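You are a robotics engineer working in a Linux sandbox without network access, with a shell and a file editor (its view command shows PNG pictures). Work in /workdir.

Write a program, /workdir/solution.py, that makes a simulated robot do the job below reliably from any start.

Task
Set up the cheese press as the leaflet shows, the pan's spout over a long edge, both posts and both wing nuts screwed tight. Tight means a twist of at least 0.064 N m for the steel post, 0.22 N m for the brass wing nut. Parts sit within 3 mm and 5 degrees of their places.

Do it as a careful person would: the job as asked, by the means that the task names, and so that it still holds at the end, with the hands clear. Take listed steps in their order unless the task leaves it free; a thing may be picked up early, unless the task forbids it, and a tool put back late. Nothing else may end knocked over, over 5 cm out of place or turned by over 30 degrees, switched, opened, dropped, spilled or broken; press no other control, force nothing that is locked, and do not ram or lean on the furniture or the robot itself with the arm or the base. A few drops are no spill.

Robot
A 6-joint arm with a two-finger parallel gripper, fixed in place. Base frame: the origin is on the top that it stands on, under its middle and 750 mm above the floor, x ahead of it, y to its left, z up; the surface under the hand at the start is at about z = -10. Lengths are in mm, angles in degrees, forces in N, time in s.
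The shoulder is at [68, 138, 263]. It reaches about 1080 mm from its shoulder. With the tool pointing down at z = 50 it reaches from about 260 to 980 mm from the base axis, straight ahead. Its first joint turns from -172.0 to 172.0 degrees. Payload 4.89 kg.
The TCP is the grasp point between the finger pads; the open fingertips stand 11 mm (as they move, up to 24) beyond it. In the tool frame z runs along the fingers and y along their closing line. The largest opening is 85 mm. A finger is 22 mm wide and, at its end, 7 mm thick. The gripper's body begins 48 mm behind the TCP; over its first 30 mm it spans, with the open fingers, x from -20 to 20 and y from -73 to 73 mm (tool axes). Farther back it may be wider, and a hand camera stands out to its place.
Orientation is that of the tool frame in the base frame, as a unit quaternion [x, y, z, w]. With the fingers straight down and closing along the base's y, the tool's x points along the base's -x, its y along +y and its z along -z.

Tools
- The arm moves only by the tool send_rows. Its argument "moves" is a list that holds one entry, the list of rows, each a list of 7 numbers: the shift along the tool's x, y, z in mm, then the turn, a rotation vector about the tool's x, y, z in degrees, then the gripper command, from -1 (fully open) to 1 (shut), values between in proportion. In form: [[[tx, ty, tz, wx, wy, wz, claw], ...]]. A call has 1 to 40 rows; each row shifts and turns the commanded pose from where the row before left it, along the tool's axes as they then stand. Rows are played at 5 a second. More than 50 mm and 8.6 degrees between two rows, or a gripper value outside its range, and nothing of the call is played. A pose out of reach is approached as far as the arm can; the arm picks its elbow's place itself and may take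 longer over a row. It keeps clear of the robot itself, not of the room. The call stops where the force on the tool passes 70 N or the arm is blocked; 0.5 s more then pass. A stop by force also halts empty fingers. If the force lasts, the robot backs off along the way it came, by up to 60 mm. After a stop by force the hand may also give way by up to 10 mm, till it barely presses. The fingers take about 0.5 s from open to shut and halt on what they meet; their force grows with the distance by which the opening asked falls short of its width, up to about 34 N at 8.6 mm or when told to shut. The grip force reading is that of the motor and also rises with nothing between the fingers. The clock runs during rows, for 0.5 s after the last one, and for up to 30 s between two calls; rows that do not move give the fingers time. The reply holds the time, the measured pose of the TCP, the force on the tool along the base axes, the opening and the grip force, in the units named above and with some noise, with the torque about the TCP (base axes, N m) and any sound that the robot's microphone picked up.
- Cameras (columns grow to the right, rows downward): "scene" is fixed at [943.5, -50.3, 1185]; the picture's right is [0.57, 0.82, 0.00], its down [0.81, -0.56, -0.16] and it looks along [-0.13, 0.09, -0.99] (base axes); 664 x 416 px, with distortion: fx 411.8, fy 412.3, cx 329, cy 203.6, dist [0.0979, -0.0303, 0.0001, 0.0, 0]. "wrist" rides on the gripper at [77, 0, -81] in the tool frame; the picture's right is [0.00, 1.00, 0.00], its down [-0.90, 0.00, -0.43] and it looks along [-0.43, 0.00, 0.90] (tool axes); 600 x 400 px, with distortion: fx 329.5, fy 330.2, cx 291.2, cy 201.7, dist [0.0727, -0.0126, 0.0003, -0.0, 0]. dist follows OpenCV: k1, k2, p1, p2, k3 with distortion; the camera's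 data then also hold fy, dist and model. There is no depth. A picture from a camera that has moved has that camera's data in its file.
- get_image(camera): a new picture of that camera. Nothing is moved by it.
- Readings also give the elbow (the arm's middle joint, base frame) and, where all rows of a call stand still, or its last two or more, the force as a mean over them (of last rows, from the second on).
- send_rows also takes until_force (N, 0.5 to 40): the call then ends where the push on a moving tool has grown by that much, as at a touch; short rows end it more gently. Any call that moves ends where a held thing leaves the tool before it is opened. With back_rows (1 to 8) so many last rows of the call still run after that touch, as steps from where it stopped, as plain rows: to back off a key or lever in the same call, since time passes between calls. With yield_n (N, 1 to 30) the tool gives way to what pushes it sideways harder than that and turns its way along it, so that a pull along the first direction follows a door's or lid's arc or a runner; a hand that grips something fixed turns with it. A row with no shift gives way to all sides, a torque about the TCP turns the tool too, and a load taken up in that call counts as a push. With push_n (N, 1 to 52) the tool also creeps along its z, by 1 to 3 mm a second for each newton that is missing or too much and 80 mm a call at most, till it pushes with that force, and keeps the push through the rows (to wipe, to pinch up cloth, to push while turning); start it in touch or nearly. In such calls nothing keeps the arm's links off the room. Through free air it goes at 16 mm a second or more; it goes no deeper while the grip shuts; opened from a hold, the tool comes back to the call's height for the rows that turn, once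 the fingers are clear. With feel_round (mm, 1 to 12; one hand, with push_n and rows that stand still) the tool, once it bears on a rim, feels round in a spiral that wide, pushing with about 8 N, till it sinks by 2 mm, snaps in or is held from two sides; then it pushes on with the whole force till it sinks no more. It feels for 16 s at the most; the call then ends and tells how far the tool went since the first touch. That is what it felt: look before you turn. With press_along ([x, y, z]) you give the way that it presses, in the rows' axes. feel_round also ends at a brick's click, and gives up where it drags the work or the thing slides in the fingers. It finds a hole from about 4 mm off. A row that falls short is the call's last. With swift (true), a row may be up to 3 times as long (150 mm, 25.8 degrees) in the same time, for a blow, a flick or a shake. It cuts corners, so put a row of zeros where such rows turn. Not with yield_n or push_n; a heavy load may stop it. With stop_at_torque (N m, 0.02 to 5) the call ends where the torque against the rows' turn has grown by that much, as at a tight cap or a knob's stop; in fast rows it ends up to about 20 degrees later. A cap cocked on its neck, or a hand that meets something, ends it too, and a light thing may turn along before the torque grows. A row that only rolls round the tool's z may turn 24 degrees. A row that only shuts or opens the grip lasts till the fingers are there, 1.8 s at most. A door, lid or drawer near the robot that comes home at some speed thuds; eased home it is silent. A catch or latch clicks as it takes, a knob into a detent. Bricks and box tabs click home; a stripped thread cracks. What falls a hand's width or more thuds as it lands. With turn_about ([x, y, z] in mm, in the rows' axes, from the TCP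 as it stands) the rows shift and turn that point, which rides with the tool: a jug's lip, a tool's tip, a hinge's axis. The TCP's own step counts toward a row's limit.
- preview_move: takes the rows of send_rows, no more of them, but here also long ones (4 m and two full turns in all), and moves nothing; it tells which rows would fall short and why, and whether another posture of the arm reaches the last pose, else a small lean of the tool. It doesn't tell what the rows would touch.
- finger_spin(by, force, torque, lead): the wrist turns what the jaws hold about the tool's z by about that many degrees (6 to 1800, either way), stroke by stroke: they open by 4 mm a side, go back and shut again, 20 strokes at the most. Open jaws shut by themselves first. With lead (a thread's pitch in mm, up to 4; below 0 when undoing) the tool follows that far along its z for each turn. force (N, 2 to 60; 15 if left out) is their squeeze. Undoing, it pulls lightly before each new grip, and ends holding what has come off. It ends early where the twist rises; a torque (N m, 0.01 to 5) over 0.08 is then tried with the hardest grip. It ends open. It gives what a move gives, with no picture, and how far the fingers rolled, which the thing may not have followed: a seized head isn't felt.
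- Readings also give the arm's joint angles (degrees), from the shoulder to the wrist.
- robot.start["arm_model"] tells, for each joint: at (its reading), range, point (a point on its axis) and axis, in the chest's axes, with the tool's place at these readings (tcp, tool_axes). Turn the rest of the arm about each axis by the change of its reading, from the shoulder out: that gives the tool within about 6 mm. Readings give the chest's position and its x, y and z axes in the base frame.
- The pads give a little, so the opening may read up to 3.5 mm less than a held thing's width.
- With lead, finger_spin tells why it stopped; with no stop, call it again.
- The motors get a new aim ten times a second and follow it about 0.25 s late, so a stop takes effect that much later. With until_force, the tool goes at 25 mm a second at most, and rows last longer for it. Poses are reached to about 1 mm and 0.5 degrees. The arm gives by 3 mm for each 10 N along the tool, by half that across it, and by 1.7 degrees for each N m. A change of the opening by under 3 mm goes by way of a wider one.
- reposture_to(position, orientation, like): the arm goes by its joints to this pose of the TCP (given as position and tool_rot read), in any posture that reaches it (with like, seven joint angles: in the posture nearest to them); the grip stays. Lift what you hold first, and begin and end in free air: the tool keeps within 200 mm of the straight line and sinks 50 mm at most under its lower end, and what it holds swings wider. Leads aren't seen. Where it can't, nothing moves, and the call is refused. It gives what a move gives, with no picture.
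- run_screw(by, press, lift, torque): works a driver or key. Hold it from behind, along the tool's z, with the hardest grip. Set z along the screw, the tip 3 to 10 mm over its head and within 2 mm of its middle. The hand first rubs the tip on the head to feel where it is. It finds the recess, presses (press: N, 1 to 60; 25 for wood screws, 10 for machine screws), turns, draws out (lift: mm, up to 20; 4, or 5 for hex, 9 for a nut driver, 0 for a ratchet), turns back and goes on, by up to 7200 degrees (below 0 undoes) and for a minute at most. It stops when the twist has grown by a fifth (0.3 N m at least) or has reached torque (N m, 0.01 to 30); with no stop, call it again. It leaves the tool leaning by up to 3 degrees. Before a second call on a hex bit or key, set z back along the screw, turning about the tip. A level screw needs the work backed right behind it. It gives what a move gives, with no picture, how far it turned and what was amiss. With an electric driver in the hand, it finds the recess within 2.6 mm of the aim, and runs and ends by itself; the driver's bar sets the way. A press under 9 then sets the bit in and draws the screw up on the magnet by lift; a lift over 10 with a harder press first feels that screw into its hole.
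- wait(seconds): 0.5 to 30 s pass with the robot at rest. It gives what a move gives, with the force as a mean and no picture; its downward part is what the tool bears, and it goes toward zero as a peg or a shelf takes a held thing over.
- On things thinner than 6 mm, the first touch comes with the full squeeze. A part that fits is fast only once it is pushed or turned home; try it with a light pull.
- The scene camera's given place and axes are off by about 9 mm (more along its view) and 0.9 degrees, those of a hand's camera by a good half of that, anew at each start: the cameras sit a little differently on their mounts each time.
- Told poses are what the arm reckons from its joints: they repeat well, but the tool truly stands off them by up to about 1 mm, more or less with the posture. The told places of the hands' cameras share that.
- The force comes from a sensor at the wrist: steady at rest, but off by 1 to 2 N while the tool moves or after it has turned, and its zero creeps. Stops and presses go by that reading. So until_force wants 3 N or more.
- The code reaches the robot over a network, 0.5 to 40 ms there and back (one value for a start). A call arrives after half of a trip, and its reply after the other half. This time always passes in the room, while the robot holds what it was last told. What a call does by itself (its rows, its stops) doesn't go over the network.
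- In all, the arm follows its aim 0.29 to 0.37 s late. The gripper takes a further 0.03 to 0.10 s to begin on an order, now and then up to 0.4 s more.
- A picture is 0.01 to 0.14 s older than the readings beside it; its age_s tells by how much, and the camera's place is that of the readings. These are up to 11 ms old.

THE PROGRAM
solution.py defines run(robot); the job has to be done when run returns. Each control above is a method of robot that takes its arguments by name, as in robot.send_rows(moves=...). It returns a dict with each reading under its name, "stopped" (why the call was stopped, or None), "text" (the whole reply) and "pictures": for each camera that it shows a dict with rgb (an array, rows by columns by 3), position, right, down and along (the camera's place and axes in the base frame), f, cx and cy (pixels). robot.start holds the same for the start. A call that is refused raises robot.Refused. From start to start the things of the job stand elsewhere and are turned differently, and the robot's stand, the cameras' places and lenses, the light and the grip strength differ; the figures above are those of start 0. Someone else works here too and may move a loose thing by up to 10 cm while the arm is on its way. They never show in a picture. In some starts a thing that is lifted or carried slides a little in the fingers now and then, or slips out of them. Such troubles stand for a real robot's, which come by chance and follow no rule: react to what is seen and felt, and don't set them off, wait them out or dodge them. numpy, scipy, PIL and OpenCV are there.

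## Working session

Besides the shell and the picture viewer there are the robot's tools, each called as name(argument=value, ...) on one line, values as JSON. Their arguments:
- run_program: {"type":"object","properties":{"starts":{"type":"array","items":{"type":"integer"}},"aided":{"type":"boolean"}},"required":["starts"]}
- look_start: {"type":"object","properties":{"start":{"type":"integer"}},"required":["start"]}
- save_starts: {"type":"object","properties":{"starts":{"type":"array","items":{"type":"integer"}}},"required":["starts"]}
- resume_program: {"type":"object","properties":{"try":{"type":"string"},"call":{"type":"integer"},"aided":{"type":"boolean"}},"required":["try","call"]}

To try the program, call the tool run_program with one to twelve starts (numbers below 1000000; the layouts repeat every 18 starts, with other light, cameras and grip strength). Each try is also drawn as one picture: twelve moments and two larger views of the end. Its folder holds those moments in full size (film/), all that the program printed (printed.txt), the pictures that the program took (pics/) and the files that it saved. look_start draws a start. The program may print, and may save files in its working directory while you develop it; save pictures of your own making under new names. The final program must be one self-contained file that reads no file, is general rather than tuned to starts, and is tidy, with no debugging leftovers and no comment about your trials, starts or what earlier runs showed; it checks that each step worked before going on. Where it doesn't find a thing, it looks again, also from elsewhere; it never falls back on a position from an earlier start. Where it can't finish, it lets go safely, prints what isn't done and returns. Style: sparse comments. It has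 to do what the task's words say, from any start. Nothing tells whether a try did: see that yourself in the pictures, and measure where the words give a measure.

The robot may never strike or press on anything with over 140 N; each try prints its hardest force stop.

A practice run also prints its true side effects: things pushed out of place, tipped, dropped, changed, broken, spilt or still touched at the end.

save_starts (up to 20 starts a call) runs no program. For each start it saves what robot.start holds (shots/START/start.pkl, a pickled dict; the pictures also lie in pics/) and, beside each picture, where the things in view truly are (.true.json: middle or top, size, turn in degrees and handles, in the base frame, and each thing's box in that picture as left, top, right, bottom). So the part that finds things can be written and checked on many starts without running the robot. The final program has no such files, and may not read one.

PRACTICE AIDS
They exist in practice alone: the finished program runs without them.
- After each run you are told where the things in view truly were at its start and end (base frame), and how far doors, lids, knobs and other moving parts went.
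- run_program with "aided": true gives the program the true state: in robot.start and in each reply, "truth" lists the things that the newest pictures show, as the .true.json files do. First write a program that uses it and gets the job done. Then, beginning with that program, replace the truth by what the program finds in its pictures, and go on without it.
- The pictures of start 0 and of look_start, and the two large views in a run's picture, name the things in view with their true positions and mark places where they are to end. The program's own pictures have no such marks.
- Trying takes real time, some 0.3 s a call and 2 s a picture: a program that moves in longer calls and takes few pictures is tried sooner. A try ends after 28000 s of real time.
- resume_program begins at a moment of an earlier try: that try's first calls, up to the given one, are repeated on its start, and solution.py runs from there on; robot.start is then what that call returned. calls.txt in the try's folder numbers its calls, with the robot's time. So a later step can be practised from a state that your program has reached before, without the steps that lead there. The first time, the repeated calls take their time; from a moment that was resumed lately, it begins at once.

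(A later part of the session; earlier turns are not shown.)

```bash
cd /workdir && cat src/a_shapes.py
```

```text
"""Assembles the cheese press: posts, pan, mold, follower, pusher, bar, springs, yoke, washers, nuts.

Lengths are in mm and angles in degrees. Poses are 4x4 matrices in the base frame; a part's own
frame has its origin in the middle of its underside.
"""
from collections import namedtuple
from contextlib import suppress
from functools import lru_cache
from itertools import islice, product

import cv2
import numpy as np
from scipy.spatial.transform import Rotation

X, Y, Z = np.eye(3)
BOARD, BED_TOP, POST_SPAN = 8.0, 25.0, 95.0


class Trouble(Exception):
    """A step did not work out."""


# ---------------------------------------------------------------- geometry

def sin(angle):
    return np.sin(np.radians(angle))


def cos(angle):
    return np.cos(np.radians(angle))


def atan(y, x):
    return np.degrees(np.arctan2(y, x))


def wrap(angle, period=360.0):
    return (angle + period / 2) % period - period / 2


def norm(v):
    return np.linalg.norm(v, axis=-1)


def unit(v):
    return v / (norm(v)[..., None] + 1e-12)


def shift(x=0.0, y=0.0, z=0.0):
    pose = np.eye(4)
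    pose[:3, 3] = x, y, z
    return pose


def turn(vector):
    pose = np.eye(4)
    pose[:3, :3] = cv2.Rodrigues(np.radians(np.asarray(vector, float)))[0]
    return pose


def inverse(pose):
    return np.linalg.inv(pose)


def apply(pose, points):
    return np.asarray(points) @ pose[:3, :3].T + pose[:3, 3]


def nudged(pose, by, spin=(0, 0, 0)):
    """The pose shifted along, and turned on the spot about, the base axes."""
    out = turn(spin) @ pose
    out[:3, 3] = pose[:3, 3] + by
    return out


def rotation_between(a, b):
    return Rotation.from_matrix(a[:3, :3].T @ b[:3, :3]).as_rotvec(degrees=True)


def swing(a, b):
    """The shortest rotation vector that takes direction a to direction b."""
    axis = np.cross(a, b)
    return unit(axis) * atan(norm(axis), a @ b)


def heading(pose):
    return atan(pose[1, 0], pose[0, 0])


def tilt(pose):
    return atan(norm(pose[:2, 2]), pose[2, 2])


def upright(pose):
    return shift(*pose[:3, 3]) @ turn(Z * heading(pose))


def lean(tool):
    return 180.0 - tilt(tool)


def apart(a, b, axes=3):
    return norm(a[:axes, 3] - b[:axes, 3])


def downward(yaw, pitch=0.0):
    """Tool orientation; a positive pitch swings the fingertips toward the camera's side."""
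    return turn(Z * yaw) @ turn(Y * (180.0 + pitch))


def segment(a, b, step):
    count = int(np.clip(round(norm(b - a) / step), 1, 26))
    points = a + (np.arange(count)[:, None] + 0.5) / count * (b - a)
    return np.hstack([points, np.tile(unit(b - a), (count, 1))])


def slab(start, ray, low, high):
    ray = np.where(abs(ray) < 1e-9, 1e-9, ray)
    a, b = (low - start) / ray, (high - start) / ray
    return np.minimum(a, b), np.maximum(a, b)


class Tube:
    """An upright cylinder with an optional bore; with no height it is a mere circle."""

    def __init__(self, radius, bottom, top, bore=0.0, at=(0.0, 0.0)):
        self.radius, self.bottom, self.top, self.bore = radius, bottom, top, bore
        self.at = np.array([*at, 0.0])

    def ring(self, radius, z, step):
        angle = np.linspace(0, 360, max(12, int(2 * np.pi * radius / step)), endpoint=False)
        out = np.column_stack([cos(angle), sin(angle), 0 * angle])
        return np.hstack([self.at + radius * out + Z * z, np.cross(Z, out)])

    def edges(self, step):
        return [self.ring(r, z, step) for r in (self.radius, self.bore) if r for z in {self.bottom, self.top}]

    def limbs(self, eye, step):
        toward = (eye - self.at) * [1, 1, 0]
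        if self.top == self.bottom or norm(toward) <= self.radius * 1.01:
            return []
        near = self.radius / norm(toward)
        side = np.array([-toward[1], toward[0], 0]) / norm(toward) * np.sqrt(1 - near ** 2)
        feet = [self.at + self.radius * (near * unit(toward) + s * side) for s in (-1, 1)]
        return [segment(foot + Z * self.bottom, foot + Z * self.top, step) for foot in feet]

    def skin(self, step):
        levels = np.linspace(self.bottom, self.top, int((self.top - self.bottom) / step) + 2)
        rings = [(self.radius, z) for z in levels] + [(r, self.top) for r in np.arange(self.bore, self.radius, step)]
        return np.vstack([self.ring(r, z, step)[::1 if r > 8 else 2, :3] for r, z in rings])

    def crossed(self, start, ray):
        near, far = slab(start[:, 2], ray[:, 2], self.bottom, self.top)
        p, d = start[:, :2] - self.at[:2], ray[:, :2]
        a, b, c = (d * d).sum(1) + 1e-12, (p * d).sum(1), (p * p).sum(1)

        def within(radius):
            root = np.sqrt(np.maximum(b * b - a * (c - radius ** 2), 0))
            return np.maximum(np.minimum(far, (root - b) / a).clip(0, 1) - np.maximum(near, (-root - b) / a).clip(0, 1), 0)
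        return within(self.radius) - within(self.bore)


class Circle(Tube):
    """A level circle that counts for more than its length."""

    def __init__(self, radius, z):
        super().__init__(radius, z, z)

    def edges(self, step):
        return [self.ring(self.radius, self.top, step / 3)]


class Box:
    def __init__(self, xs, ys, zs, frame=np.eye(4)):
        self.low, self.high = np.sort(np.array([xs, ys, zs], float)).T
        self.frame, self.back = frame, inverse(frame)
        self.corners = apply(frame, list(product(*zip(self.low, self.high))))

    def edges(self, step):
        return [segment(self.corners[i], self.corners[i | bit], step)
                for i in range(8) for bit in (1, 2, 4) if not i & bit]

    def limbs(self, eye, step):
        return []

    def skin(self, step):
        ticks = [np.linspace(a, b, int((b - a) / (2.5 * step)) + 2) for a, b in zip(self.low, self.high)]
        return np.vstack([apply(self.frame, list(product(*ticks))), np.vstack(self.edges(step))[:, :3]])

    def crossed(self, start, ray):
        near, far = slab(apply(self.back, start), ray @ self.frame[:3, :3], self.low, self.high)
        return np.maximum(far.min(1).clip(0, 1) - near.max(1).clip(0, 1), 0)

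    def distance(self, points):
        local = apply(self.back, points)
        out = np.maximum(self.low - local, local - self.high)
        return norm(np.maximum(out, 0)) + np.minimum(out.max(-1), 0)


class Wire:
    def __init__(self, start, end):
        self.start, self.end = np.array(start, float), np.array(end, float)

    def edges(self, step):
        return [segment(self.start, self.end, step)]

    def limbs(self, eye, step):
        return []

    def crossed(self, start, ray):
        return np.zeros(len(start))


class Shape:
    """A union of solids. Edges are rows of a point and the edge's direction there."""

    def __init__(self, step, *solids):
        self.step, self.solids = step, solids
        self.edges = np.vstack([e for solid in solids for e in solid.edges(step)])
        self.bounds = Box(*zip(self.edges[:, :3].min(0), self.edges[:, :3].max(0)))
        self.height = self.bounds.high[2]
        self.middle = Z * self.height / 2
        self.radius = norm(self.edges[:, :3] - self.middle).max()
        self._skin = None

    @property
    def skin(self):
        if self._skin is None:
            self._skin = np.vstack([solid.skin(max(8.0, 1.2 * self.step)) for solid in self.solids])
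        return self._skin

    def hides(self, pose, points, eye, depth=0.6):
        back = inverse(pose)
        start = apply(back, points)
        ray = apply(back, eye) - start
        return sum(solid.crossed(start, ray) for solid in self.solids) * norm(ray) > depth

    def outline(self, pose, eye):
        """The edges seen from the eye, in the shape's frame."""
        eye = apply(inverse(pose), eye)
        edges = np.vstack([self.edges] + [e for solid in self.solids for e in solid.limbs(eye, self.step)])
        return edges[~self.hides(np.eye(4), edges[:, :3], eye)]


def bar_shape(width, height):
    holes = [Tube(5.8, z, z, at=(x, 0)) for x in (-POST_SPAN, POST_SPAN) for z in (0, height)]
    return Shape(1.6, Box((-115, 115), (-width / 2, width / 2), (0, height)), *holes)


def fingertip(opening):
    """How far the fingertips stand beyond the TCP."""
    return np.sqrt(57.15 ** 2 - (opening / 2 - 6) ** 2) - 33.15


@lru_cache
def finger_boxes(opening):
    half, tip = opening / 2, fingertip(opening)
    spans = [(11, 0, 7, 38, 0), (11, 5, 18, 72, 5), (14, 10, 36, 72, 38), (18, 25, max(50, 73 - half), 90, 52)]
    return [Box((-x, x), (side * (half + a), side * min(half + b, 75)), (tip - c, tip - d))
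            for x, a, b, c, d in spans for side in (-1, 1)]


PALM = [Box((-20, 20), (-55, 55), (-78, -48)), Box((-40, 40), (-55, 55), (-150, -78)),
        Box((40, 102), (-24, 24), (-125, -70))]
FINGERS = Shape(0.5, *[Wire(*np.array(ends) * [1, side, 1]) for side in (-1, 1) for ends in (
    [(11, 44.2, -25), (11, 44.2, 6)], [(11, 49.35, -25), (11, 49.35, 0)], [(-11, 42.75, -20), (-11, 42.75, 6)],
    [(-7, 42.6, 10.4), (7, 42.6, 10.4)], [(11, 44.6, -26.85), (11, 48.6, -26.85)], [(10.2, 43.6, 8.3), (10.2, 48, 8.3)])])
CARD = shift(0, -96.5, 0) @ turn(X * 60)
SHAPES = {
    'bed': Shape(5, Box((-125, 125), (-75, 75), (0, BED_TOP - 1.5)),
                 *[Tube(4, BED_TOP, 38, at=(x, 0)) for x in (-POST_SPAN, POST_SPAN)],
                 *[Tube(2.5, BED_TOP, 33, at=at) for at in product((-34.5, 34.5), (-60, 60))]),
    'post': Shape(2.5, Tube(10, 0, 35), Tube(4.8, 35, 184), Circle(4.9, 139), Circle(4.2, 185)),
    'pan': Shape(5, Tube(65, 0, 20, bore=61.3), Tube(60.5, 0, 4),
                 *[Tube(2.2, 4, 10, at=at) for at in product((-38, 38), (-38, 38))],
                 *[Box((s * 8.5, s * 11), (-88, -64), (1, 13)) for s in (-1, 1)]),
    'mold': Shape(5, Tube(50, 0, 70, bore=47), Tube(47, 0, 42)),
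    'follower': Shape(4, Tube(46, 0, 10), Tube(13, 10, 34)),
    'pusher': Shape(3, Tube(24, 0, 45)),
    'bar': bar_shape(36, 16),
    'spring': Shape(1.8, Tube(9.8, 0.5, 31, bore=6.8)),
    'yoke': bar_shape(30, 12),
    'washer': Shape(1.5, Tube(13, 0, 5, bore=5.35)),
    'nut': Shape(1.5, Tube(9.5, 0, 12, bore=5), *[Box((s * 10, s * 21.5), (-2, 2), (12, 21)) for s in (-1, 1)]),
    'leaflet': Shape(10, Box((-210, 210), (0, 306), (-1.5, 1.5), CARD)),
}
```

```bash
cd /workdir && cat src/b_vision.py; cat lg.sh; cat ed.py
```

```text
# ---------------------------------------------------------------- vision

MOUNT = shift(77, 0, -81.5) @ turn(Y * -25.48) @ turn(Z * 90)
Sighting = namedtuple('Sighting', 'pose score seen')


def told_pose(picture):
    pose = shift(*picture['position'])
    axes = np.column_stack([picture['right'], picture['down'], picture['along']])
    pose[:3, :3] = Rotation.from_matrix(axes).as_matrix()
    return pose


def sample(image, pixels):
    grid = np.asarray(pixels, np.float32).reshape(len(pixels), -1, 2)
    values = cv2.remap(image, grid, None, cv2.INTER_LINEAR, borderMode=cv2.BORDER_REPLICATE)
    return values.reshape(*np.shape(pixels)[:-1], *image.shape[2:])


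def edge_field(image, grain):
    """Per pixel, the edge normal's doubled angle as a vector whose length tends to 1 at clear edges."""
    gx, gy = (cv2.Scharr(image, cv2.CV_32F, *order) / 32 for order in ((1, 0), (0, 1)))
    xx, yy, xy = (gx * gx).mean(2), (gy * gy).mean(2), (gx * gy).mean(2)
    return np.dstack([xx - yy, 2 * xy]) / (xx + yy + np.float32(grain ** 2))[..., None]


class Camera:
    def __init__(self, mount):
        self.mount = mount


class View:
    """A picture with the pose of what carries its camera, and the boxes there that block it."""

    def __init__(self, picture, carrier, camera, blinds=()):
        self.picture, self.carrier, self.camera, self.rgb = picture, carrier, camera, picture['rgb']
        self.focal = np.array([picture['f'], picture.get('fy', picture['f'])])
        self.centre = np.array([picture['cx'], picture['cy']])
        self.lens = picture.get('dist', np.zeros(5))
        self.image = cv2.GaussianBlur(np.sqrt(self.rgb.astype(np.float32) + 40) * 28, (0, 0), 0.6)
        self.free = np.zeros(self.rgb.shape[:2], np.float32)
        self.free[4:-3, 3:-3] = 1
        for box in blinds:
            points = apply(carrier, box.skin(8))
            pixels = self.project(points[apply(inverse(self.pose), points)[:, 2] > 20])
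            if len(pixels) > 2:
                cv2.fillConvexPoly(self.free, cv2.convexHull(pixels.clip(-3000, 3000).astype(np.int32)), 0)
        self.free = cv2.erode(self.free, np.ones((5, 5)))
        slope = np.sqrt((np.diff(self.image, axis=0)[:, 1:] ** 2 + np.diff(self.image, axis=1)[1:] ** 2).mean(2))
        self.grain = 1.2 + 1.2 * np.percentile(slope, 40)
        self.field = edge_field(self.image, self.grain)

    @property
    def pose(self):
        return self.carrier @ self.camera.mount

    @property
    def eye(self):
        return self.pose[:3, 3]

    def project(self, points, mount_change=None):
        pose = self.pose if mount_change is None else self.pose @ mount_change
        local = (points - pose[:3, 3]) @ pose[:3, :3]
        x, y = np.moveaxis(local[..., :2] / np.maximum(local[..., 2:], 1e-3), -1, 0).clip(-9, 9)
        k1, k2, p1, p2 = self.lens[:4]
        r = np.minimum(x * x + y * y, 1.6)
        gain = 1 + k1 * r + k2 * r * r + 2 * p1 * y + 2 * p2 * x
        return np.stack([x * gain + p2 * r, y * gain + p1 * r], -1) * self.focal + self.centre

    def shows(self, points):
        return sample(self.free, self.project(points)) > 0.5

    def visible(self, shape, pose, others):
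        """The shape's edges that this picture can show, and their share of its outline."""
        edges = shape.outline(pose, self.eye)
        points = apply(pose, edges[:, :3])
        keep = self.shows(points)
        for other, place in others:
            keep &= ~other.hides(place, points, self.eye, 2.0)
        return edges[keep], keep.mean()

    def trace(self, edges, pose, reach, mount_change=None):
        """For each model edge: its pixel, its normal, the way to the picture's edge and that edge's clarity."""
        points = apply(pose, edges[:, :3])
        pixels = self.project(points, mount_change)
        along = unit(self.project(points + 0.3 * edges[:, 3:] @ pose[:3, :3].T, mount_change) - pixels)
        normal = along[:, ::-1] * [1, -1]
        steps = np.arange(-reach - 1, reach + 1.1, 0.5)
        line = pixels[:, None] + steps[:, None] * normal[:, None]
        profile = sum(sample(self.image, line + k * along[:, None]) for k in (-1, 0, 1)) / 3
        slope = np.sqrt(((profile[:, 2:] - profile[:, :-2]) ** 2).mean(2))
        left, mid, right = slope[:, :-2], slope[:, 1:-1], slope[:, 2:]
        doubled = np.column_stack([normal[:, 0] ** 2 - normal[:, 1] ** 2, 2 * normal[:, 0] * normal[:, 1]])
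        clarity = (sample(self.field, line[:, 2:-2]) * doubled[:, None]).sum(2).clip(0) * (mid >= left) * (mid > right)
        ways = steps[2:-2] + (0.25 * (right - left) / np.maximum(2 * mid - left - right, 1e-6)).clip(-0.3, 0.3)
        best = np.arange(len(edges)), (clarity * mid ** 0.25 * np.exp(-(ways / reach) ** 2)).argmax(1)
        return pixels, normal, ways[best], clarity[best]


def adjust(tracks, spread, reaches):
    """Robust least squares on the distances between model edges and picture edges.

    A track is (view, shape, place, others), where place maps the parameters to the shape's pose
    and to a change of the camera's mount. spread is how far each parameter is expected to move.
    """
    spread = np.array(spread, float)
    values = np.zeros(len(spread))
    for reach in reaches:
        normal_matrix, pull = np.diag(spread ** -2.0), -values / spread ** 2
        for view, shape, place, others in tracks:
            pose, change = place(values)
            edges, _ = view.visible(shape, pose, others)
            if len(edges) < 6:
                continue
            pixels, normal, way, clarity = view.trace(edges, pose, reach, change)
            moved = [place(values + d) for d in np.eye(len(values)) * 0.02]
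            slopes = np.column_stack([((view.project(apply(p, edges[:, :3]), c) - pixels) * normal).sum(1) / 0.02
                                      for p, c in moved])
            weight = clarity ** 2 / (1 + (way / (0.4 * reach)) ** 2) ** 2
            normal_matrix += slopes.T * weight @ slopes
            pull += slopes.T @ (weight * way)
        values += np.linalg.solve(normal_matrix, pull)
    return values


def judge(views, shape, pose, others=(), upright_weight=1.0):
    """How well the picture that agrees least bears the pose out."""
    scores, shares = [], []
    for view in views:
        edges, share = view.visible(shape, pose, others)
        shares.append(share)
        if len(edges) >= 10:
            _, normal, way, clarity = view.trace(edges, pose, 2)
            scores.append(np.average(clarity * np.exp(-(way / 1.3) ** 2), weights=normal ** 2 @ [upright_weight, 1] + 1e-9))
    return Sighting(pose, min(scores, default=0.0), max(shares))


def best_of(sightings):
    return max(sightings, key=lambda sighting: sighting.score)


def paleness(view, shape, pose):
    """The share of a slab's upper outline along which it is paler than its surroundings."""
    face = shape.solids[0]
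    ring = apply(pose, face.corners[[1, 3, 7, 5]])
    points = np.vstack([segment(a, b, 10)[:, :3] for a, b in zip(ring, np.roll(ring, 1, 0))])
    points = points[view.shows(points)]
    if len(points) < 10:
        return 0.0
    outward = unit(points - ring.mean(0))
    inside, outside = (sample(view.image[..., 2], view.project(points + way * outward)) for way in (-8, 12))
    return np.mean(inside > 1.07 * outside)


def spout_bearing(views, pose):
    """How far from where the pan's pose has it a grey tongue sticks out over the wood; None if none does."""
    angles = np.arange(-180, 180, 2.0)
    patch = np.array(list(product((-7, 0, 7, -22, 22), (-74, -79, -84), [5])))
    points = np.vstack([apply(pose @ turn(Z * angle), patch) for angle in angles])
    contrasts = []
    for view in views:
        colour = sample(view.image, view.project(points))
        grey = (colour[:, 2] / colour[:, 0]).reshape(-1, 5, 3).mean(2)
        shown = view.shows(points).reshape(len(angles), -1).all(1)
        contrasts.append(shown * (grey[:, :3].mean(1) - grey[:, 3:].max(1)))
    contrast = np.max(contrasts, 0)
    return angles[contrast.argmax()] if contrast.max() > 0.09 else None


def fit(views, shape, pose, others=(), spread=(5, 5, 1, 0, 0, 5), reaches=(4, 3, 3, 2, 2, 2), frame=None):
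    """Refines a pose by shifts along and turns about the frame's axes (by default the base's, at the shape)."""
    frame = shift(*apply(pose, shape.middle)) if frame is None else frame
    free, local = np.flatnonzero(spread), inverse(frame) @ pose

    def place(values):
        full = np.zeros(6)
        full[free] = values
        return frame @ shift(*full[:3]) @ turn(full[3:]) @ local, None
    values = adjust([(view, shape, place, others) for view in views], np.array(spread)[free], reaches)
    return judge(views, shape, place(values)[0], others)


def search(view, shape, stances, centre, span, count=6):
    """The likeliest poses for a shape that stands in one of the stances within span of the centre."""
    eye = view.eye
    level = np.mean([apply(stance, shape.middle)[2] for stance in stances])
    depth = eye[2] - level
    pitch = max(norm(eye - [*centre[:2], level]) / view.focal[0], 0.5, shape.radius / 80)
    top = max(apply(stance, shape.bounds.corners)[:, 2].max() for stance in stances)
    if eye[2] - top < 40:
        return []
    margin = span + max(abs(apply(stance, shape.bounds.corners)[:, :2]).max() for stance in stances)
    limits = np.array([(centre[:2] + s * margin - eye[:2]) * depth / (eye[2] - z)
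                       for s in (-1, 1) for z in (top, 2 * level - top)]).clip(-2.5 * depth, 2.5 * depth)
    corner = limits.min(0)
    xs, ys = (np.arange(a, b + 4 * pitch, pitch) for a, b in zip(corner, limits.max(0)))
    pixels = view.project(eye + np.dstack([*np.meshgrid(xs, ys), np.full((len(ys), len(xs)), -depth)]))
    blur = 0.4 * norm(pixels[len(ys) // 2, len(xs) // 2] - pixels[len(ys) // 2, len(xs) // 2 + 1])
    field = edge_field(sample(cv2.GaussianBlur(view.image, (0, 0), np.clip(blur, 0.2, 3)), pixels), 1.3 * view.grain)
    bins = np.array([cv2.dilate((field @ np.float32([cos(45 * k), sin(45 * k)])).clip(0) ** 2, np.ones((2, 2)))
                     for k in range(8)])
    bins = np.where(sample(view.free, pixels) > 0.5, bins - 0.4 * np.roll(bins, 4, 0), np.float32(0.15))

    stride = 1.5 * pitch
    ticks = np.arange(-span, span + stride, stride)
    tile = max(8, int(depth * (0.12 if top - level > 50 else 0.35) / stride))
    tiles = np.array_split(np.arange(len(ticks)), -(-len(ticks) // tile))
    scores = np.zeros((len(ticks), len(ticks)), np.float32)
    chosen = np.zeros(scores.shape, int)
    for rows, columns in product(tiles, tiles):
        gx, gy = centre[0] + ticks[columns], centre[1] + ticks[rows]
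        if not view.shows(np.array(list(product(gx[::max(1, len(gx) // 3)], gy[::max(1, len(gy) // 3)], [level])))).any():
            continue
        window = np.s_[rows[0]:rows[-1] + 1, columns[0]:columns[-1] + 1]
        for index, stance in enumerate(stances):
            edges = shape.outline(shift(gx.mean(), gy.mean()) @ stance, eye)
            edges = edges[np.linspace(0, len(edges) - 1, min(len(edges), 80)).astype(int)]
            points, tangents = apply(stance, edges[:, :3]) - eye, edges[:, 3:] @ stance[:3, :3].T
            flat = tangents[:, :2] - (points[:, :2] + [gx.mean(), gy.mean()]) * tangents[:, 2:] / points[:, 2:]
            which = np.round(atan(flat[:, 0], -flat[:, 1]) / 22.5).astype(int) % 8
            gain = -depth / points[:, 2:]
            ix = (((points[:, :1] + gx) * gain - corner[0]) / pitch + 1).astype(np.int32).clip(0, len(xs) - 1)
            iy = (((points[:, 1:2] + gy) * gain - corner[1]) / pitch + 1).astype(np.int32).clip(0, len(ys) - 1)
            found = bins.take(((which[:, None] * len(ys) + iy) * len(xs))[:, :, None] + ix[:, None, :]).mean(0)
            chosen[window][found > scores[window]] = index
            scores[window] = np.maximum(scores[window], found)
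    poses, gap = [], max(2, int(0.2 * min(shape.radius, 60) / stride))
    while len(poses) < count and scores.max() > 0.17:
        row, column = np.unravel_index(scores.argmax(), scores.shape)
        poses.append(shift(centre[0] + ticks[column], centre[1] + ticks[row]) @ stances[chosen[row, column]])
        scores[max(0, row - gap):row + gap + 1, max(0, column - gap):column + gap + 1] = 0
    return poses


def finger_view(views):
    """The mean of pictures taken with the hand wide open, in which little but the fingers stays sharp."""
    return View({**views[0].picture, 'rgb': np.mean([view.rgb for view in views], 0)}, np.eye(4), views[0].camera)


def calibrate_roughly(views):
    """Shifts the hand camera's mount to where the fingers look as they do."""
    view = finger_view(views)
    view.camera.mount = MOUNT
    ticks = np.linspace(-12, 12, 31)
    offsets = np.array(list(product(ticks, ticks, 2 * ticks))) @ MOUNT[:3, :3].T
    edges = FINGERS.edges[::2]
    pixels = view.project(edges[:, :3] + offsets[:, None])
    ax, ay = np.moveaxis(unit(view.project(edges[:, :3] + edges[:, 3:] + offsets[:, None]) - pixels), -1, 0)
    field = sample(cv2.GaussianBlur(edge_field(view.image, 8), (0, 0), 1.5) * view.free[..., None], pixels)
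    agreement = (field[..., 0] * (ay * ay - ax * ax) - field[..., 1] * 2 * ax * ay).mean(1)
    view.camera.mount = shift(*-offsets[agreement.argmax()]) @ MOUNT
    calibrate(views)


def calibrate(views, bed=None):
    """Refines the mount on the fingers, and on the bed if its pose is roughly known; gives the bed's pose."""
    def change(values):
        return shift(*values[:3]) @ turn(values[3:6])

    def place(values):
        return nudged(bed, values[6:9], Z * values[9]), change(values)
    tracks = [(finger_view(views), FINGERS, lambda values: (np.eye(4), change(values)), ())]
    tracks += [(view, SHAPES['bed'], place, ()) for view in views if bed is not None]
    best = adjust(tracks, [3] * 3 + [0.5] * 3 + [9] * 3 + [3], (5, 4, 4, 3, 3, 2, 2, 2))
    views[0].camera.mount = views[0].camera.mount @ change(best)
    return None if bed is None else place(best)[0]
#!/bin/bash
# lg.sh run from to  : log lines between calls
awk -v a=$2 -v b=$3 '/^[0-9]/{n=$1} n>=a && n<=b' runs/$1/log.txt | sed -E 's/ cpu [0-9]+//; s/<install//; s/<<lambda>//; s/stopped=stopped in row ([0-9]+): /STOP r\1 /; s/; the commanded.*//; s/until_force/uf/' | cut -c1-${4:-170}
def sub(p,a,b):
    s=open(p).read(); assert s.count(a)==1,(p,a,s.count(a)); open(p,'w').write(s.replace(a,b))
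def between(p,a,b,new):
    s=open(p).read(); i=s.index(a); j=s.index(b,i) if b else len(s); open(p,'w').write(s[:i]+new+s[j:])
A,B,C,D,E,F=['src/'+n+'.py' for n in 'a_shapes b_vision c_arm d_hand e_bench f_job'.split()]
```

run_program(starts=[1,2,7,12,21,27,22,23,26,29,31,33], aided=true)

```text
start 1: the program ran to its end; ended at 254 s after 49 calls; force stops 0; side effects: none; picture: runs/015_start1/film.png
truly, at the start (base frame, mm): marble press bed middle [622.0, 94.0, 19.0], turned 42.0 degrees; drip pan middle [348.0, -269.0, 18.0], turned 45.0 degrees; cheese mold middle [522.0, -117.0, 43.0], turned 45.0 degrees; follower disc middle [389.0, -100.0, 25.0], turned 45.0 degrees; pusher block middle [462.0, -211.0, 31.0], turned 45.0 degrees; maple press bar middle [918.0, 185.0, 24.0], turned 45.0 degrees; coil spring middle [760.0, 201.0, 24.0], turned 45.0 degrees; coil spring middle [799.0, 240.0, 24.0], turned 45.0 degrees; walnut yoke middle [873.0, 230.0, 22.0], turned 45.0 degrees; brass washer middle [1032.0, 302.0, 18.0], turned 45.0 degrees; brass washer middle [989.0, 344.0, 18.0], turned 45.0 degrees; steel post middle [840.0, 376.0, 101.0], turned 45.0 degrees; brass wing nut middle [849.0, 290.0, 19.0], turned 45.0 degrees; steel post middle [897.0, 433.0, 101.0], turned 45.0 degrees; brass wing nut middle [909.0, 350.0, 19.0], turned 45.0 degrees; cheese press leaflet middle [329.0, 294.0, 133.0], turned 59.0 degrees
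truly, at the end (base frame, mm): marble press bed middle [622.0, 94.0, 19.0], turned 42.0 degrees; drip pan middle [348.0, -269.0, 18.0], turned 45.0 degrees; cheese mold middle [522.0, -117.0, 43.0], turned 45.0 degrees; follower disc middle [389.0, -100.0, 25.0], turned 45.0 degrees; pusher block middle [462.0, -211.0, 31.0], turned 45.0 degrees; maple press bar middle [918.0, 185.0, 24.0], turned 45.0 degrees; coil spring middle [760.0, 201.0, 24.0], turned 45.0 degrees; coil spring middle [799.0, 240.0, 24.0], turned 45.0 degrees; walnut yoke middle [873.0, 230.0, 22.0], turned 45.0 degrees; brass washer middle [1032.0, 302.0, 18.0], turned 45.0 degrees; brass washer middle [989.0, 344.0, 18.0], turned 45.0 degrees; steel post middle [840.0, 376.0, 101.0], turned 45.0 degrees; brass wing nut middle [849.0, 290.0, 19.0], turned 45.0 degrees; steel post middle [897.0, 433.0, 101.0], turned 45.0 degrees; brass wing nut middle [909.0, 350.0, 19.0], turned 45.0 degrees; cheese press leaflet middle [333.0, 292.0, 133.0], turned 60.0 degrees
[49] Stopped: not found: pan
[49] Not done: post, post, pan, mold, follower, pusher, bar, spring, spring, yoke, washer, washer, nut, nut, tightening the nuts cpu 165

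start 2: the program ran to its end; ended at 1240 s after 642 calls; force stops 0; side effects: none; picture: runs/015_start2/film.png
truly, at the start (base frame, mm): marble press bed middle [735.0, -50.0, 9.0], turned 90.0 degrees; drip pan middle [802.0, -496.0, 8.0], turned 93.0 degrees; cheese mold middle [803.0, -266.0, 33.0], turned 93.0 degrees; follower disc middle [702.0, -354.0, 15.0], turned 93.0 degrees; pusher block middle [834.0, -372.0, 21.0], turned 93.0 degrees; maple press bar middle [868.0, 230.0, 14.0], turned 90.0 degrees; coil spring middle [745.0, 130.0, 14.0], turned 90.0 degrees; coil spring middle [745.0, 185.0, 14.0], turned 90.0 degrees; walnut yoke middle [804.0, 230.0, 12.0], turned 90.0 degrees; brass washer middle [866.0, 393.0, 8.0], turned 90.0 degrees; brass washer middle [806.0, 393.0, 8.0], turned 90.0 degrees; steel post middle [678.0, 310.0, 91.0], turned 90.0 degrees; brass wing nut middle [745.0, 255.0, 9.0], turned 90.0 degrees; steel post middle [678.0, 390.0, 91.0], turned 90.0 degrees; brass wing nut middle [745.0, 340.0, 9.0], turned 90.0 degrees; cheese press leaflet middle [373.0, -7.0, 123.0], turned 109.0 degrees
truly, at the end (base frame, mm): marble press bed middle [735.0, -50.0, 9.0], turned 90.0 degrees; drip pan middle [746.0, -50.0, 25.0], turned 90.0 degrees; cheese mold middle [733.0, -51.0, 54.0], turned 64.0 degrees; follower disc middle [734.0, -50.0, 77.0], turned 123.0 degrees; pusher block middle [734.0, -50.0, 93.0], turned 123.0 degrees; maple press bar middle [735.0, -50.0, 123.0], turned -90.0 degrees; walnut yoke middle [734.0, -51.0, 169.0], turned -91.0 degrees; brass washer middle [734.0, 45.0, 177.0], turned 26.0 degrees; brass washer middle [733.0, -145.0, 178.0], turned 27.0 degrees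; steel post middle [734.0, -145.0, 108.0], turned 60.0 degrees; brass wing nut middle [735.0, 45.0, 191.0], turned -113.0 degrees; steel post middle [735.0, 45.0, 108.0], turned 60.0 degrees; brass wing nut middle [734.0, -145.0, 191.0], turned -34.0 degrees
[642] done cpu 100

start 7: the program ran to its end; ended at 919 s after 431 calls; force stops 0; side effects: none; picture: runs/015_start7/film.png
truly, at the start (base frame, mm): marble press bed middle [631.0, 83.0, 19.0], turned 46.0 degrees; drip pan middle [337.0, -269.0, 18.0], turned 39.0 degrees; cheese mold middle [523.0, -133.0, 43.0], turned 39.0 degrees; follower disc middle [393.0, -104.0, 25.0], turned 39.0 degrees; pusher block middle [455.0, -221.0, 31.0], turned 39.0 degrees; maple press bar middle [918.0, 185.0, 24.0], turned 45.0 degrees; coil spring middle [760.0, 202.0, 24.0], turned 45.0 degrees; coil spring middle [799.0, 240.0, 24.0], turned 45.0 degrees; walnut yoke middle [873.0, 231.0, 22.0], turned 45.0 degrees; brass washer middle [1032.0, 302.0, 18.0], turned 45.0 degrees; brass washer middle [989.0, 344.0, 18.0], turned 45.0 degrees; steel post middle [840.0, 376.0, 101.0], turned 45.0 degrees; brass wing nut middle [849.0, 290.0, 19.0], turned 45.0 degrees; steel post middle [897.0, 433.0, 101.0], turned 45.0 degrees; brass wing nut middle [909.0, 350.0, 19.0], turned 45.0 degrees; cheese press leaflet middle [408.0, 378.0, 133.0], turned 33.0 degrees
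truly, at the end (base frame, mm): marble press bed middle [630.0, 84.0, 19.0], turned 46.0 degrees; drip pan middle [637.0, 75.0, 35.0], turned 47.0 degrees; cheese mold middle [629.0, 83.0, 64.0], turned 85.0 degrees; follower disc middle [628.0, 83.0, 88.0], turned 52.0 degrees; maple press bar middle [630.0, 84.0, 134.0], turned 46.0 degrees; walnut yoke middle [629.0, 84.0, 180.0], turned 46.0 degrees; brass washer middle [1032.0, 302.0, 18.0], turned 45.0 degrees; brass washer middle [563.0, 16.0, 188.0], turned -27.0 degrees; steel post middle [564.0, 15.0, 118.0], turned 1.0 degrees; steel post middle [696.0, 152.0, 118.0], turned -29.0 degrees; brass wing nut middle [909.0, 350.0, 19.0], turned 45.0 degrees; press parts board middle [875.0, 277.0, 10.0], turned 45.0 degrees
[138] fitting the pan: it left the fingers
[385] fitting the washer: it is not where it was
[394] fitting the washer: it is not where it was
[403] fitting the washer: it is not where it was
[412] fitting the washer: it is not where it was
[421] fitting the washer: it is not where it was
[430] fitting the washer: it is not where it was
[431] Stopped: fitting the washer failed
[431] Not done: washer, nut, nut, tightening the nuts cpu 116

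start 12: the program ran to its end; ended at 1263 s after 674 calls; force stops 0; side effects: none; picture: runs/015_start12/film.png
truly, at the start (base frame, mm): marble press bed middle [611.0, 106.0, 19.0], turned 48.0 degrees; drip pan middle [366.0, -287.0, 18.0], turned 49.0 degrees; cheese mold middle [529.0, -123.0, 43.0], turned 49.0 degrees; follower disc middle [396.0, -115.0, 25.0], turned 49.0 degrees; pusher block middle [476.0, -221.0, 31.0], turned 49.0 degrees; maple press bar middle [918.0, 185.0, 24.0], turned 45.0 degrees; coil spring middle [760.0, 202.0, 24.0], turned 45.0 degrees; coil spring middle [799.0, 240.0, 24.0], turned 45.0 degrees; walnut yoke middle [873.0, 231.0, 22.0], turned 45.0 degrees; brass washer middle [1032.0, 302.0, 18.0], turned 45.0 degrees; brass washer middle [989.0, 344.0, 18.0], turned 45.0 degrees; steel post middle [840.0, 376.0, 101.0], turned 45.0 degrees; brass wing nut middle [849.0, 290.0, 19.0], turned 45.0 degrees; steel post middle [897.0, 433.0, 101.0], turned 45.0 degrees; brass wing nut middle [909.0, 350.0, 19.0], turned 45.0 degrees; curd board middle [410.0, -182.0, 4.0], turned 49.0 degrees
truly, at the end (base frame, mm): marble press bed middle [610.0, 106.0, 19.0], turned 48.0 degrees; drip pan middle [618.0, 98.0, 35.0], turned 48.0 degrees; cheese mold middle [610.0, 106.0, 64.0], turned 96.0 degrees; follower disc middle [610.0, 106.0, 87.0], turned 67.0 degrees; pusher block middle [609.0, 107.0, 103.0], turned 67.0 degrees; maple press bar middle [610.0, 106.0, 133.0], turned 48.0 degrees; walnut yoke middle [610.0, 106.0, 179.0], turned 49.0 degrees; brass washer middle [673.0, 177.0, 187.0], turned -30.0 degrees; brass washer middle [547.0, 35.0, 188.0], turned -28.0 degrees;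 steel post middle [547.0, 35.0, 118.0], turned 3.0 degrees; brass wing nut middle [547.0, 35.0, 201.0], turned -90.0 degrees; steel post middle [673.0, 177.0, 118.0], turned -27.0 degrees; brass wing nut middle [674.0, 177.0, 201.0], turned -151.0 degrees
[255] fitting the bar: it left the fingers
[674] done cpu 104

start 21: the program ran to its end; ended at 1304 s after 668 calls; force stops 0; side effects: none; picture: runs/015_start21/film.png
truly, at the start (base frame, mm): marble press bed middle [733.0, -39.0, 9.0], turned 88.0 degrees; drip pan middle [815.0, -486.0, 8.0], turned 99.0 degrees; cheese mold middle [793.0, -256.0, 33.0], turned 99.0 degrees; follower disc middle [702.0, -354.0, 15.0], turned 99.0 degrees; pusher block middle [834.0, -359.0, 21.0], turned 99.0 degrees; maple press bar middle [868.0, 230.0, 14.0], turned 90.0 degrees; coil spring middle [745.0, 130.0, 14.0], turned 90.0 degrees; coil spring middle [745.0, 185.0, 14.0], turned 90.0 degrees; walnut yoke middle [804.0, 230.0, 12.0], turned 90.0 degrees; brass washer middle [866.0, 393.0, 8.0], turned 90.0 degrees; brass washer middle [806.0, 393.0, 8.0], turned 90.0 degrees; steel post middle [678.0, 310.0, 91.0], turned 90.0 degrees; brass wing nut middle [745.0, 255.0, 9.0], turned 90.0 degrees; steel post middle [678.0, 390.0, 91.0], turned 90.0 degrees; brass wing nut middle [745.0, 340.0, 9.0], turned 90.0 degrees; cheese press leaflet middle [408.0, -147.0, 123.0], turned 105.0 degrees
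truly, at the end (base frame, mm): marble press bed middle [733.0, -38.0, 9.0], turned 87.0 degrees; drip pan middle [745.0, -39.0, 25.0], turned 87.0 degrees; cheese mold middle [733.0, -37.0, 54.0], turned 65.0 degrees; follower disc middle [733.0, -37.0, 77.0], turned 124.0 degrees; pusher block middle [733.0, -37.0, 93.0], turned 127.0 degrees; maple press bar middle [733.0, -39.0, 123.0], turned -93.0 degrees; walnut yoke middle [733.0, -38.0, 169.0], turned -93.0 degrees; brass washer middle [736.0, 57.0, 177.0], turned 24.0 degrees; brass washer middle [728.0, -133.0, 178.0], turned 22.0 degrees; steel post middle [729.0, -133.0, 108.0], turned 57.0 degrees; brass wing nut middle [737.0, 57.0, 191.0], turned -112.0 degrees; steel post middle [737.0, 57.0, 108.0], turned 58.0 degrees; brass wing nut middle [729.0, -133.0, 191.0], turned -51.0 degrees
[300] fitting the spring: it left the fingers
[338] fitting the spring: it left the fingers
[668] done cpu 100

start 27: the program ran to its end; ended at 1430 s after 727 calls; force stops 0; side effects: none; picture: runs/015_start27/film.png
truly, at the start (base frame, mm): marble press bed middle [632.0, 78.0, 19.0], turned 47.0 degrees; drip pan middle [368.0, -280.0, 18.0], turned 44.0 degrees; cheese mold middle [543.0, -129.0, 43.0], turned 44.0 degrees; follower disc middle [411.0, -111.0, 25.0], turned 44.0 degrees; pusher block middle [482.0, -223.0, 31.0], turned 44.0 degrees; maple press bar middle [918.0, 185.0, 24.0], turned 45.0 degrees; coil spring middle [760.0, 201.0, 24.0], turned 45.0 degrees; coil spring middle [799.0, 240.0, 24.0], turned 45.0 degrees; walnut yoke middle [873.0, 230.0, 22.0], turned 45.0 degrees; brass washer middle [1032.0, 302.0, 18.0], turned 45.0 degrees; brass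 washer middle [989.0, 344.0, 18.0], turned 45.0 degrees; steel post middle [840.0, 376.0, 101.0], turned 45.0 degrees; brass wing nut middle [849.0, 290.0, 19.0], turned 45.0 degrees; steel post middle [897.0, 433.0, 101.0], turned 45.0 degrees; brass wing nut middle [909.0, 350.0, 19.0], turned 45.0 degrees; cheese press leaflet middle [351.0, 306.0, 133.0], turned 55.0 degrees
truly, at the end (base frame, mm): marble press bed middle [632.0, 79.0, 19.0], turned 47.0 degrees; drip pan middle [640.0, 70.0, 35.0], turned 47.0 degrees; cheese mold middle [632.0, 79.0, 64.0], turned 90.0 degrees; follower disc middle [632.0, 79.0, 87.0], turned 62.0 degrees; pusher block middle [631.0, 79.0, 103.0], turned 61.0 degrees; maple press bar middle [631.0, 78.0, 133.0], turned 47.0 degrees; walnut yoke middle [632.0, 79.0, 179.0], turned 47.0 degrees; brass washer middle [697.0, 148.0, 187.0], turned -26.0 degrees; brass washer middle [567.0, 9.0, 188.0], turned -28.0 degrees; steel post middle [567.0, 9.0, 118.0], turned 2.0 degrees; brass wing nut middle [697.0, 148.0, 201.0], turned -171.0 degrees; steel post middle [697.0, 148.0, 118.0], turned -28.0 degrees; brass wing nut middle [568.0, 9.0, 201.0], turned -86.0 degrees
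[203] fitting the pan: it left the fingers
[462] fitting the nut: it is not where it was
[498] fitting the nut: it left the fingers
[727] done cpu 175

start 22: the program ran to its end; ended at 1212 s after 616 calls; force stops 0; side effects: none; picture: runs/015_start22/film.png
truly, at the start (base frame, mm): marble press bed middle [746.0, -48.0, 9.0], turned 91.0 degrees; drip pan middle [796.0, -501.0, 8.0], turned 83.0 degrees; cheese mold middle [839.0, -274.0, 33.0], turned 83.0 degrees; follower disc middle [724.0, -342.0, 15.0], turned 83.0 degrees; pusher block middle [850.0, -385.0, 21.0], turned 83.0 degrees; maple press bar middle [868.0, 230.0, 14.0], turned 90.0 degrees; coil spring middle [745.0, 130.0, 14.0], turned 90.0 degrees; coil spring middle [745.0, 185.0, 14.0], turned 90.0 degrees; walnut yoke middle [804.0, 230.0, 12.0], turned 90.0 degrees; brass washer middle [866.0, 393.0, 8.0], turned 90.0 degrees; brass washer middle [806.0, 393.0, 8.0], turned 90.0 degrees; steel post middle [678.0, 310.0, 91.0], turned 90.0 degrees; brass wing nut middle [745.0, 255.0, 9.0], turned 90.0 degrees; steel post middle [678.0, 390.0, 91.0], turned 90.0 degrees; brass wing nut middle [745.0, 340.0, 9.0], turned 90.0 degrees; gingham napkin middle [291.0, 347.0, 10.0], its own corners [[385.0, 295.0, -9.0], [348.0, 394.0, -9.0], [285.0, 472.0, -9.0], [173.0, 292.0, -8.0]], 23% lying open
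truly, at the end (base frame, mm): marble press bed middle [746.0, -48.0, 9.0], turned 91.0 degrees; drip pan middle [757.0, -49.0, 25.0], turned 92.0 degrees; cheese mold middle [745.0, -48.0, 53.0], turned 53.0 degrees; follower disc middle [745.0, -48.0, 77.0], turned 114.0 degrees; pusher block middle [746.0, -48.0, 93.0], turned 114.0 degrees; maple press bar middle [746.0, -48.0, 123.0], turned -89.0 degrees; walnut yoke middle [746.0, -49.0, 169.0], turned -89.0 degrees; brass washer middle [743.0, 48.0, 177.0], turned 28.0 degrees; brass washer middle [748.0, -143.0, 178.0], turned 36.0 degrees; steel post middle [748.0, -143.0, 108.0], turned 62.0 degrees; brass wing nut middle [744.0, 47.0, 191.0], turned -139.0 degrees; steel post middle [744.0, 47.0, 108.0], turned 61.0 degrees; brass wing nut middle [748.0, -143.0, 191.0], turned -39.0 degrees
[616] done cpu 104

start 23: the program ran to its end; ended at 1240 s after 620 calls; force stops 0; side effects: none; picture: runs/015_start23/film.png
truly, at the start (base frame, mm): marble press bed middle [719.0, -43.0, 9.0], turned 87.0 degrees; drip pan middle [802.0, -499.0, 8.0], turned 94.0 degrees; cheese mold middle [801.0, -268.0, 33.0], turned 94.0 degrees; follower disc middle [702.0, -357.0, 15.0], turned 94.0 degrees; pusher block middle [833.0, -375.0, 21.0], turned 94.0 degrees; maple press bar middle [868.0, 230.0, 14.0], turned 90.0 degrees; coil spring middle [745.0, 130.0, 14.0], turned 90.0 degrees; coil spring middle [745.0, 185.0, 14.0], turned 90.0 degrees; walnut yoke middle [804.0, 230.0, 12.0], turned 90.0 degrees; brass washer middle [866.0, 393.0, 8.0], turned 90.0 degrees; brass washer middle [806.0, 393.0, 8.0], turned 90.0 degrees; steel post middle [678.0, 310.0, 91.0],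 turned 90.0 degrees; brass wing nut middle [745.0, 255.0, 9.0], turned 90.0 degrees; steel post middle [678.0, 390.0, 91.0], turned 90.0 degrees; brass wing nut middle [745.0, 340.0, 9.0], turned 90.0 degrees; cheese press leaflet middle [413.0, -170.0, 123.0], turned 104.0 degrees
truly, at the end (base frame, mm): marble press bed middle [720.0, -43.0, 9.0], turned 87.0 degrees; drip pan middle [730.0, -43.0, 25.0], turned 87.0 degrees; cheese mold middle [718.0, -43.0, 53.0], turned 62.0 degrees; follower disc middle [718.0, -43.0, 77.0], turned 121.0 degrees; pusher block middle [718.0, -43.0, 93.0], turned 122.0 degrees; maple press bar middle [720.0, -44.0, 123.0], turned -93.0 degrees; walnut yoke middle [719.0, -43.0, 169.0], turned -93.0 degrees; brass washer middle [724.0, 52.0, 177.0], turned 24.0 degrees; brass washer middle [714.0, -138.0, 178.0], turned 25.0 degrees; steel post middle [715.0, -138.0, 108.0], turned 57.0 degrees; brass wing nut middle [724.0, 52.0, 191.0], turned -140.0 degrees; steel post middle [724.0, 52.0, 108.0], turned 57.0 degrees; brass wing nut middle [715.0, -138.0, 191.0], turned -42.0 degrees
[221] fitting the pusher: it is not where it was
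[620] done cpu 101

start 26: the program ran to its end; ended at 1290 s after 667 calls; force stops 0; side effects: none; picture: runs/015_start26/film.png
truly, at the start (base frame, mm): marble press bed middle [649.0, 66.0, 19.0], turned 48.0 degrees; drip pan middle [370.0, -277.0, 18.0], turned 47.0 degrees; cheese mold middle [536.0, -118.0, 43.0], turned 47.0 degrees; follower disc middle [403.0, -107.0, 25.0], turned 47.0 degrees; pusher block middle [481.0, -214.0, 31.0], turned 47.0 degrees; maple press bar middle [918.0, 185.0, 24.0], turned 45.0 degrees; coil spring middle [760.0, 202.0, 24.0], turned 45.0 degrees; coil spring middle [799.0, 240.0, 24.0], turned 45.0 degrees; walnut yoke middle [873.0, 231.0, 22.0], turned 45.0 degrees; brass washer middle [1032.0, 302.0, 18.0], turned 45.0 degrees; brass washer middle [989.0, 344.0, 18.0], turned 45.0 degrees; steel post middle [840.0, 376.0, 101.0], turned 45.0 degrees; brass wing nut middle [849.0, 290.0, 19.0], turned 45.0 degrees; steel post middle [897.0, 433.0, 101.0], turned 45.0 degrees; brass wing nut middle [909.0, 350.0, 19.0], turned 45.0 degrees; cheese press leaflet middle [379.0, 367.0, 133.0], turned 52.0 degrees
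truly, at the end (base frame, mm): marble press bed middle [649.0, 67.0, 19.0], turned 48.0 degrees; drip pan middle [656.0, 58.0, 35.0], turned 48.0 degrees; cheese mold middle [647.0, 66.0, 64.0], turned -174.0 degrees; follower disc middle [647.0, 66.0, 87.0], turned 37.0 degrees; pusher block middle [648.0, 67.0, 103.0], turned 66.0 degrees; maple press bar middle [648.0, 67.0, 133.0], turned 48.0 degrees; walnut yoke middle [648.0, 67.0, 179.0], turned 48.0 degrees; brass washer middle [712.0, 138.0, 187.0], turned -27.0 degrees; brass washer middle [585.0, -4.0, 188.0], turned -23.0 degrees; steel post middle [586.0, -4.0, 118.0], turned 3.0 degrees; brass wing nut middle [586.0, -4.0, 201.0], turned -92.0 degrees; steel post middle [712.0, 138.0, 118.0], turned -26.0 degrees; brass wing nut middle [712.0, 138.0, 201.0], turned -152.0 degrees
[195] fitting the follower: the fingers did not close on it
[200] fitting the follower: it is not where it was
[667] done cpu 102

start 29: the program ran to its end; ended at 1300 s after 668 calls; force stops 0; side effects: none; picture: runs/015_start29/film.png
truly, at the start (base frame, mm): marble press bed middle [656.0, 57.0, 19.0], turned 48.0 degrees; drip pan middle [370.0, -276.0, 18.0], turned 46.0 degrees; cheese mold middle [539.0, -120.0, 43.0], turned 46.0 degrees; follower disc middle [407.0, -106.0, 25.0], turned 46.0 degrees; pusher block middle [482.0, -215.0, 31.0], turned 46.0 degrees; maple press bar middle [918.0, 185.0, 24.0], turned 45.0 degrees; coil spring middle [760.0, 201.0, 24.0], turned 45.0 degrees; coil spring middle [799.0, 240.0, 24.0], turned 45.0 degrees; walnut yoke middle [873.0, 230.0, 22.0], turned 45.0 degrees; brass washer middle [1032.0, 302.0, 18.0], turned 45.0 degrees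; brass washer middle [989.0, 344.0, 18.0], turned 45.0 degrees; steel post middle [840.0, 376.0, 101.0], turned 45.0 degrees; brass wing nut middle [849.0, 290.0, 19.0], turned 45.0 degrees; steel post middle [897.0, 433.0, 101.0], turned 45.0 degrees; brass wing nut middle [909.0, 350.0, 19.0], turned 45.0 degrees; curd board middle [419.0, -173.0, 4.0], turned 46.0 degrees
truly, at the end (base frame, mm): marble press bed middle [655.0, 58.0, 19.0], turned 48.0 degrees; drip pan middle [663.0, 50.0, 35.0], turned 48.0 degrees; cheese mold middle [655.0, 58.0, 64.0], turned -178.0 degrees; follower disc middle [654.0, 59.0, 87.0], turned 64.0 degrees; pusher block middle [654.0, 59.0, 103.0], turned 68.0 degrees; maple press bar middle [655.0, 58.0, 133.0], turned 47.0 degrees; walnut yoke middle [654.0, 58.0, 179.0], turned 47.0 degrees; brass washer middle [719.0, 129.0, 187.0], turned -29.0 degrees; brass washer middle [591.0, -12.0, 188.0], turned -29.0 degrees; steel post middle [591.0, -12.0, 118.0], turned 3.0 degrees; brass wing nut middle [591.0, -12.0, 201.0], turned -91.0 degrees; steel post middle [719.0, 129.0, 118.0], turned -28.0 degrees; brass wing nut middle [719.0, 129.0, 201.0], turned -151.0 degrees
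[242] fitting the bar: it left the fingers
[668] done cpu 106

start 31: the program ran to its end; ended at 1342 s after 695 calls; force stops 0; side effects: none; picture: runs/015_start31/film.png
truly, at the start (base frame, mm): marble press bed middle [612.0, 111.0, 19.0], turned 46.0 degrees; drip pan middle [347.0, -267.0, 18.0], turned 40.0 degrees; cheese mold middle [532.0, -130.0, 43.0], turned 40.0 degrees; follower disc middle [402.0, -102.0, 25.0], turned 40.0 degrees; pusher block middle [466.0, -218.0, 31.0], turned 40.0 degrees; maple press bar middle [918.0, 185.0, 24.0], turned 45.0 degrees; coil spring middle [760.0, 202.0, 24.0], turned 45.0 degrees; coil spring middle [799.0, 240.0, 24.0], turned 45.0 degrees; walnut yoke middle [873.0, 231.0, 22.0], turned 45.0 degrees; brass washer middle [1032.0, 302.0, 18.0], turned 45.0 degrees; brass washer middle [989.0, 344.0, 18.0], turned 45.0 degrees; steel post middle [840.0, 376.0, 101.0], turned 45.0 degrees; brass wing nut middle [849.0, 290.0, 19.0], turned 45.0 degrees; steel post middle [897.0, 433.0, 101.0], turned 45.0 degrees; brass wing nut middle [909.0, 350.0, 19.0], turned 45.0 degrees; curd board middle [407.0, -170.0, 4.0], turned 40.0 degrees
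truly, at the end (base frame, mm): marble press bed middle [612.0, 111.0, 19.0], turned 46.0 degrees; drip pan middle [620.0, 103.0, 35.0], turned 46.0 degrees; cheese mold middle [612.0, 111.0, 64.0], turned 81.0 degrees; follower disc middle [611.0, 111.0, 87.0], turned 56.0 degrees; pusher block middle [612.0, 112.0, 103.0], turned 56.0 degrees; maple press bar middle [612.0, 111.0, 133.0], turned 45.0 degrees; walnut yoke middle [611.0, 111.0, 179.0], turned 46.0 degrees; brass washer middle [678.0, 180.0, 187.0], turned -35.0 degrees; brass washer middle [545.0, 43.0, 188.0], turned -35.0 degrees; steel post middle [546.0, 43.0, 118.0], turned 1.0 degrees; brass wing nut middle [546.0, 43.0, 201.0], turned -81.0 degrees; steel post middle [679.0, 179.0, 118.0], turned -29.0 degrees; brass wing nut middle [679.0, 179.0, 201.0], turned -180.0 degrees; cheese press leaflet middle [369.0, 294.0, 133.0], turned 37.0 degrees
[695] done cpu 96

start 33: the program ran to its end; ended at 1280 s after 703 calls; force stops 0; side effects: none; picture: runs/015_start33/film.png
truly, at the start (base frame, mm): marble press bed middle [626.0, 81.0, 19.0], turned 45.0 degrees; drip pan middle [361.0, -264.0, 18.0], turned 46.0 degrees; cheese mold middle [531.0, -109.0, 43.0], turned 46.0 degrees; follower disc middle [399.0, -94.0, 25.0], turned 46.0 degrees; pusher block middle [473.0, -203.0, 31.0], turned 46.0 degrees; maple press bar middle [918.0, 185.0, 24.0], turned 45.0 degrees; coil spring middle [760.0, 201.0, 24.0], turned 45.0 degrees; coil spring middle [799.0, 240.0, 24.0], turned 45.0 degrees; walnut yoke middle [873.0, 230.0, 22.0], turned 45.0 degrees; brass washer middle [1032.0, 302.0, 18.0], turned 45.0 degrees; brass washer middle [989.0, 344.0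, 18.0], turned 45.0 degrees; steel post middle [840.0, 376.0, 101.0], turned 45.0 degrees; brass wing nut middle [849.0, 290.0, 19.0], turned 45.0 degrees; steel post middle [897.0, 433.0, 101.0], turned 45.0 degrees; brass wing nut middle [909.0, 350.0, 19.0], turned 45.0 degrees; cheese press leaflet middle [362.0, 329.0, 133.0], turned 40.0 degrees
truly, at the end (base frame, mm): marble press bed middle [625.0, 81.0, 19.0], turned 45.0 degrees; drip pan middle [634.0, 73.0, 35.0], turned 45.0 degrees; cheese mold middle [627.0, 81.0, 64.0], turned -178.0 degrees; follower disc middle [627.0, 81.0, 87.0], turned 61.0 degrees; pusher block middle [627.0, 82.0, 103.0], turned 61.0 degrees; maple press bar middle [625.0, 81.0, 133.0], turned 45.0 degrees; walnut yoke middle [625.0, 82.0, 179.0], turned 45.0 degrees; brass washer middle [692.0, 149.0, 187.0], turned -28.0 degrees; brass washer middle [557.0, 15.0, 188.0], turned -26.0 degrees; steel post middle [558.0, 14.0, 118.0], turned 0.0 degrees; brass wing nut middle [558.0, 14.0, 201.0], turned -78.0 degrees; steel post middle [693.0, 149.0, 118.0], turned -30.0 degrees; brass wing nut middle [693.0, 149.0, 201.0], turned -160.0 degrees
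[703] done cpu 97
```

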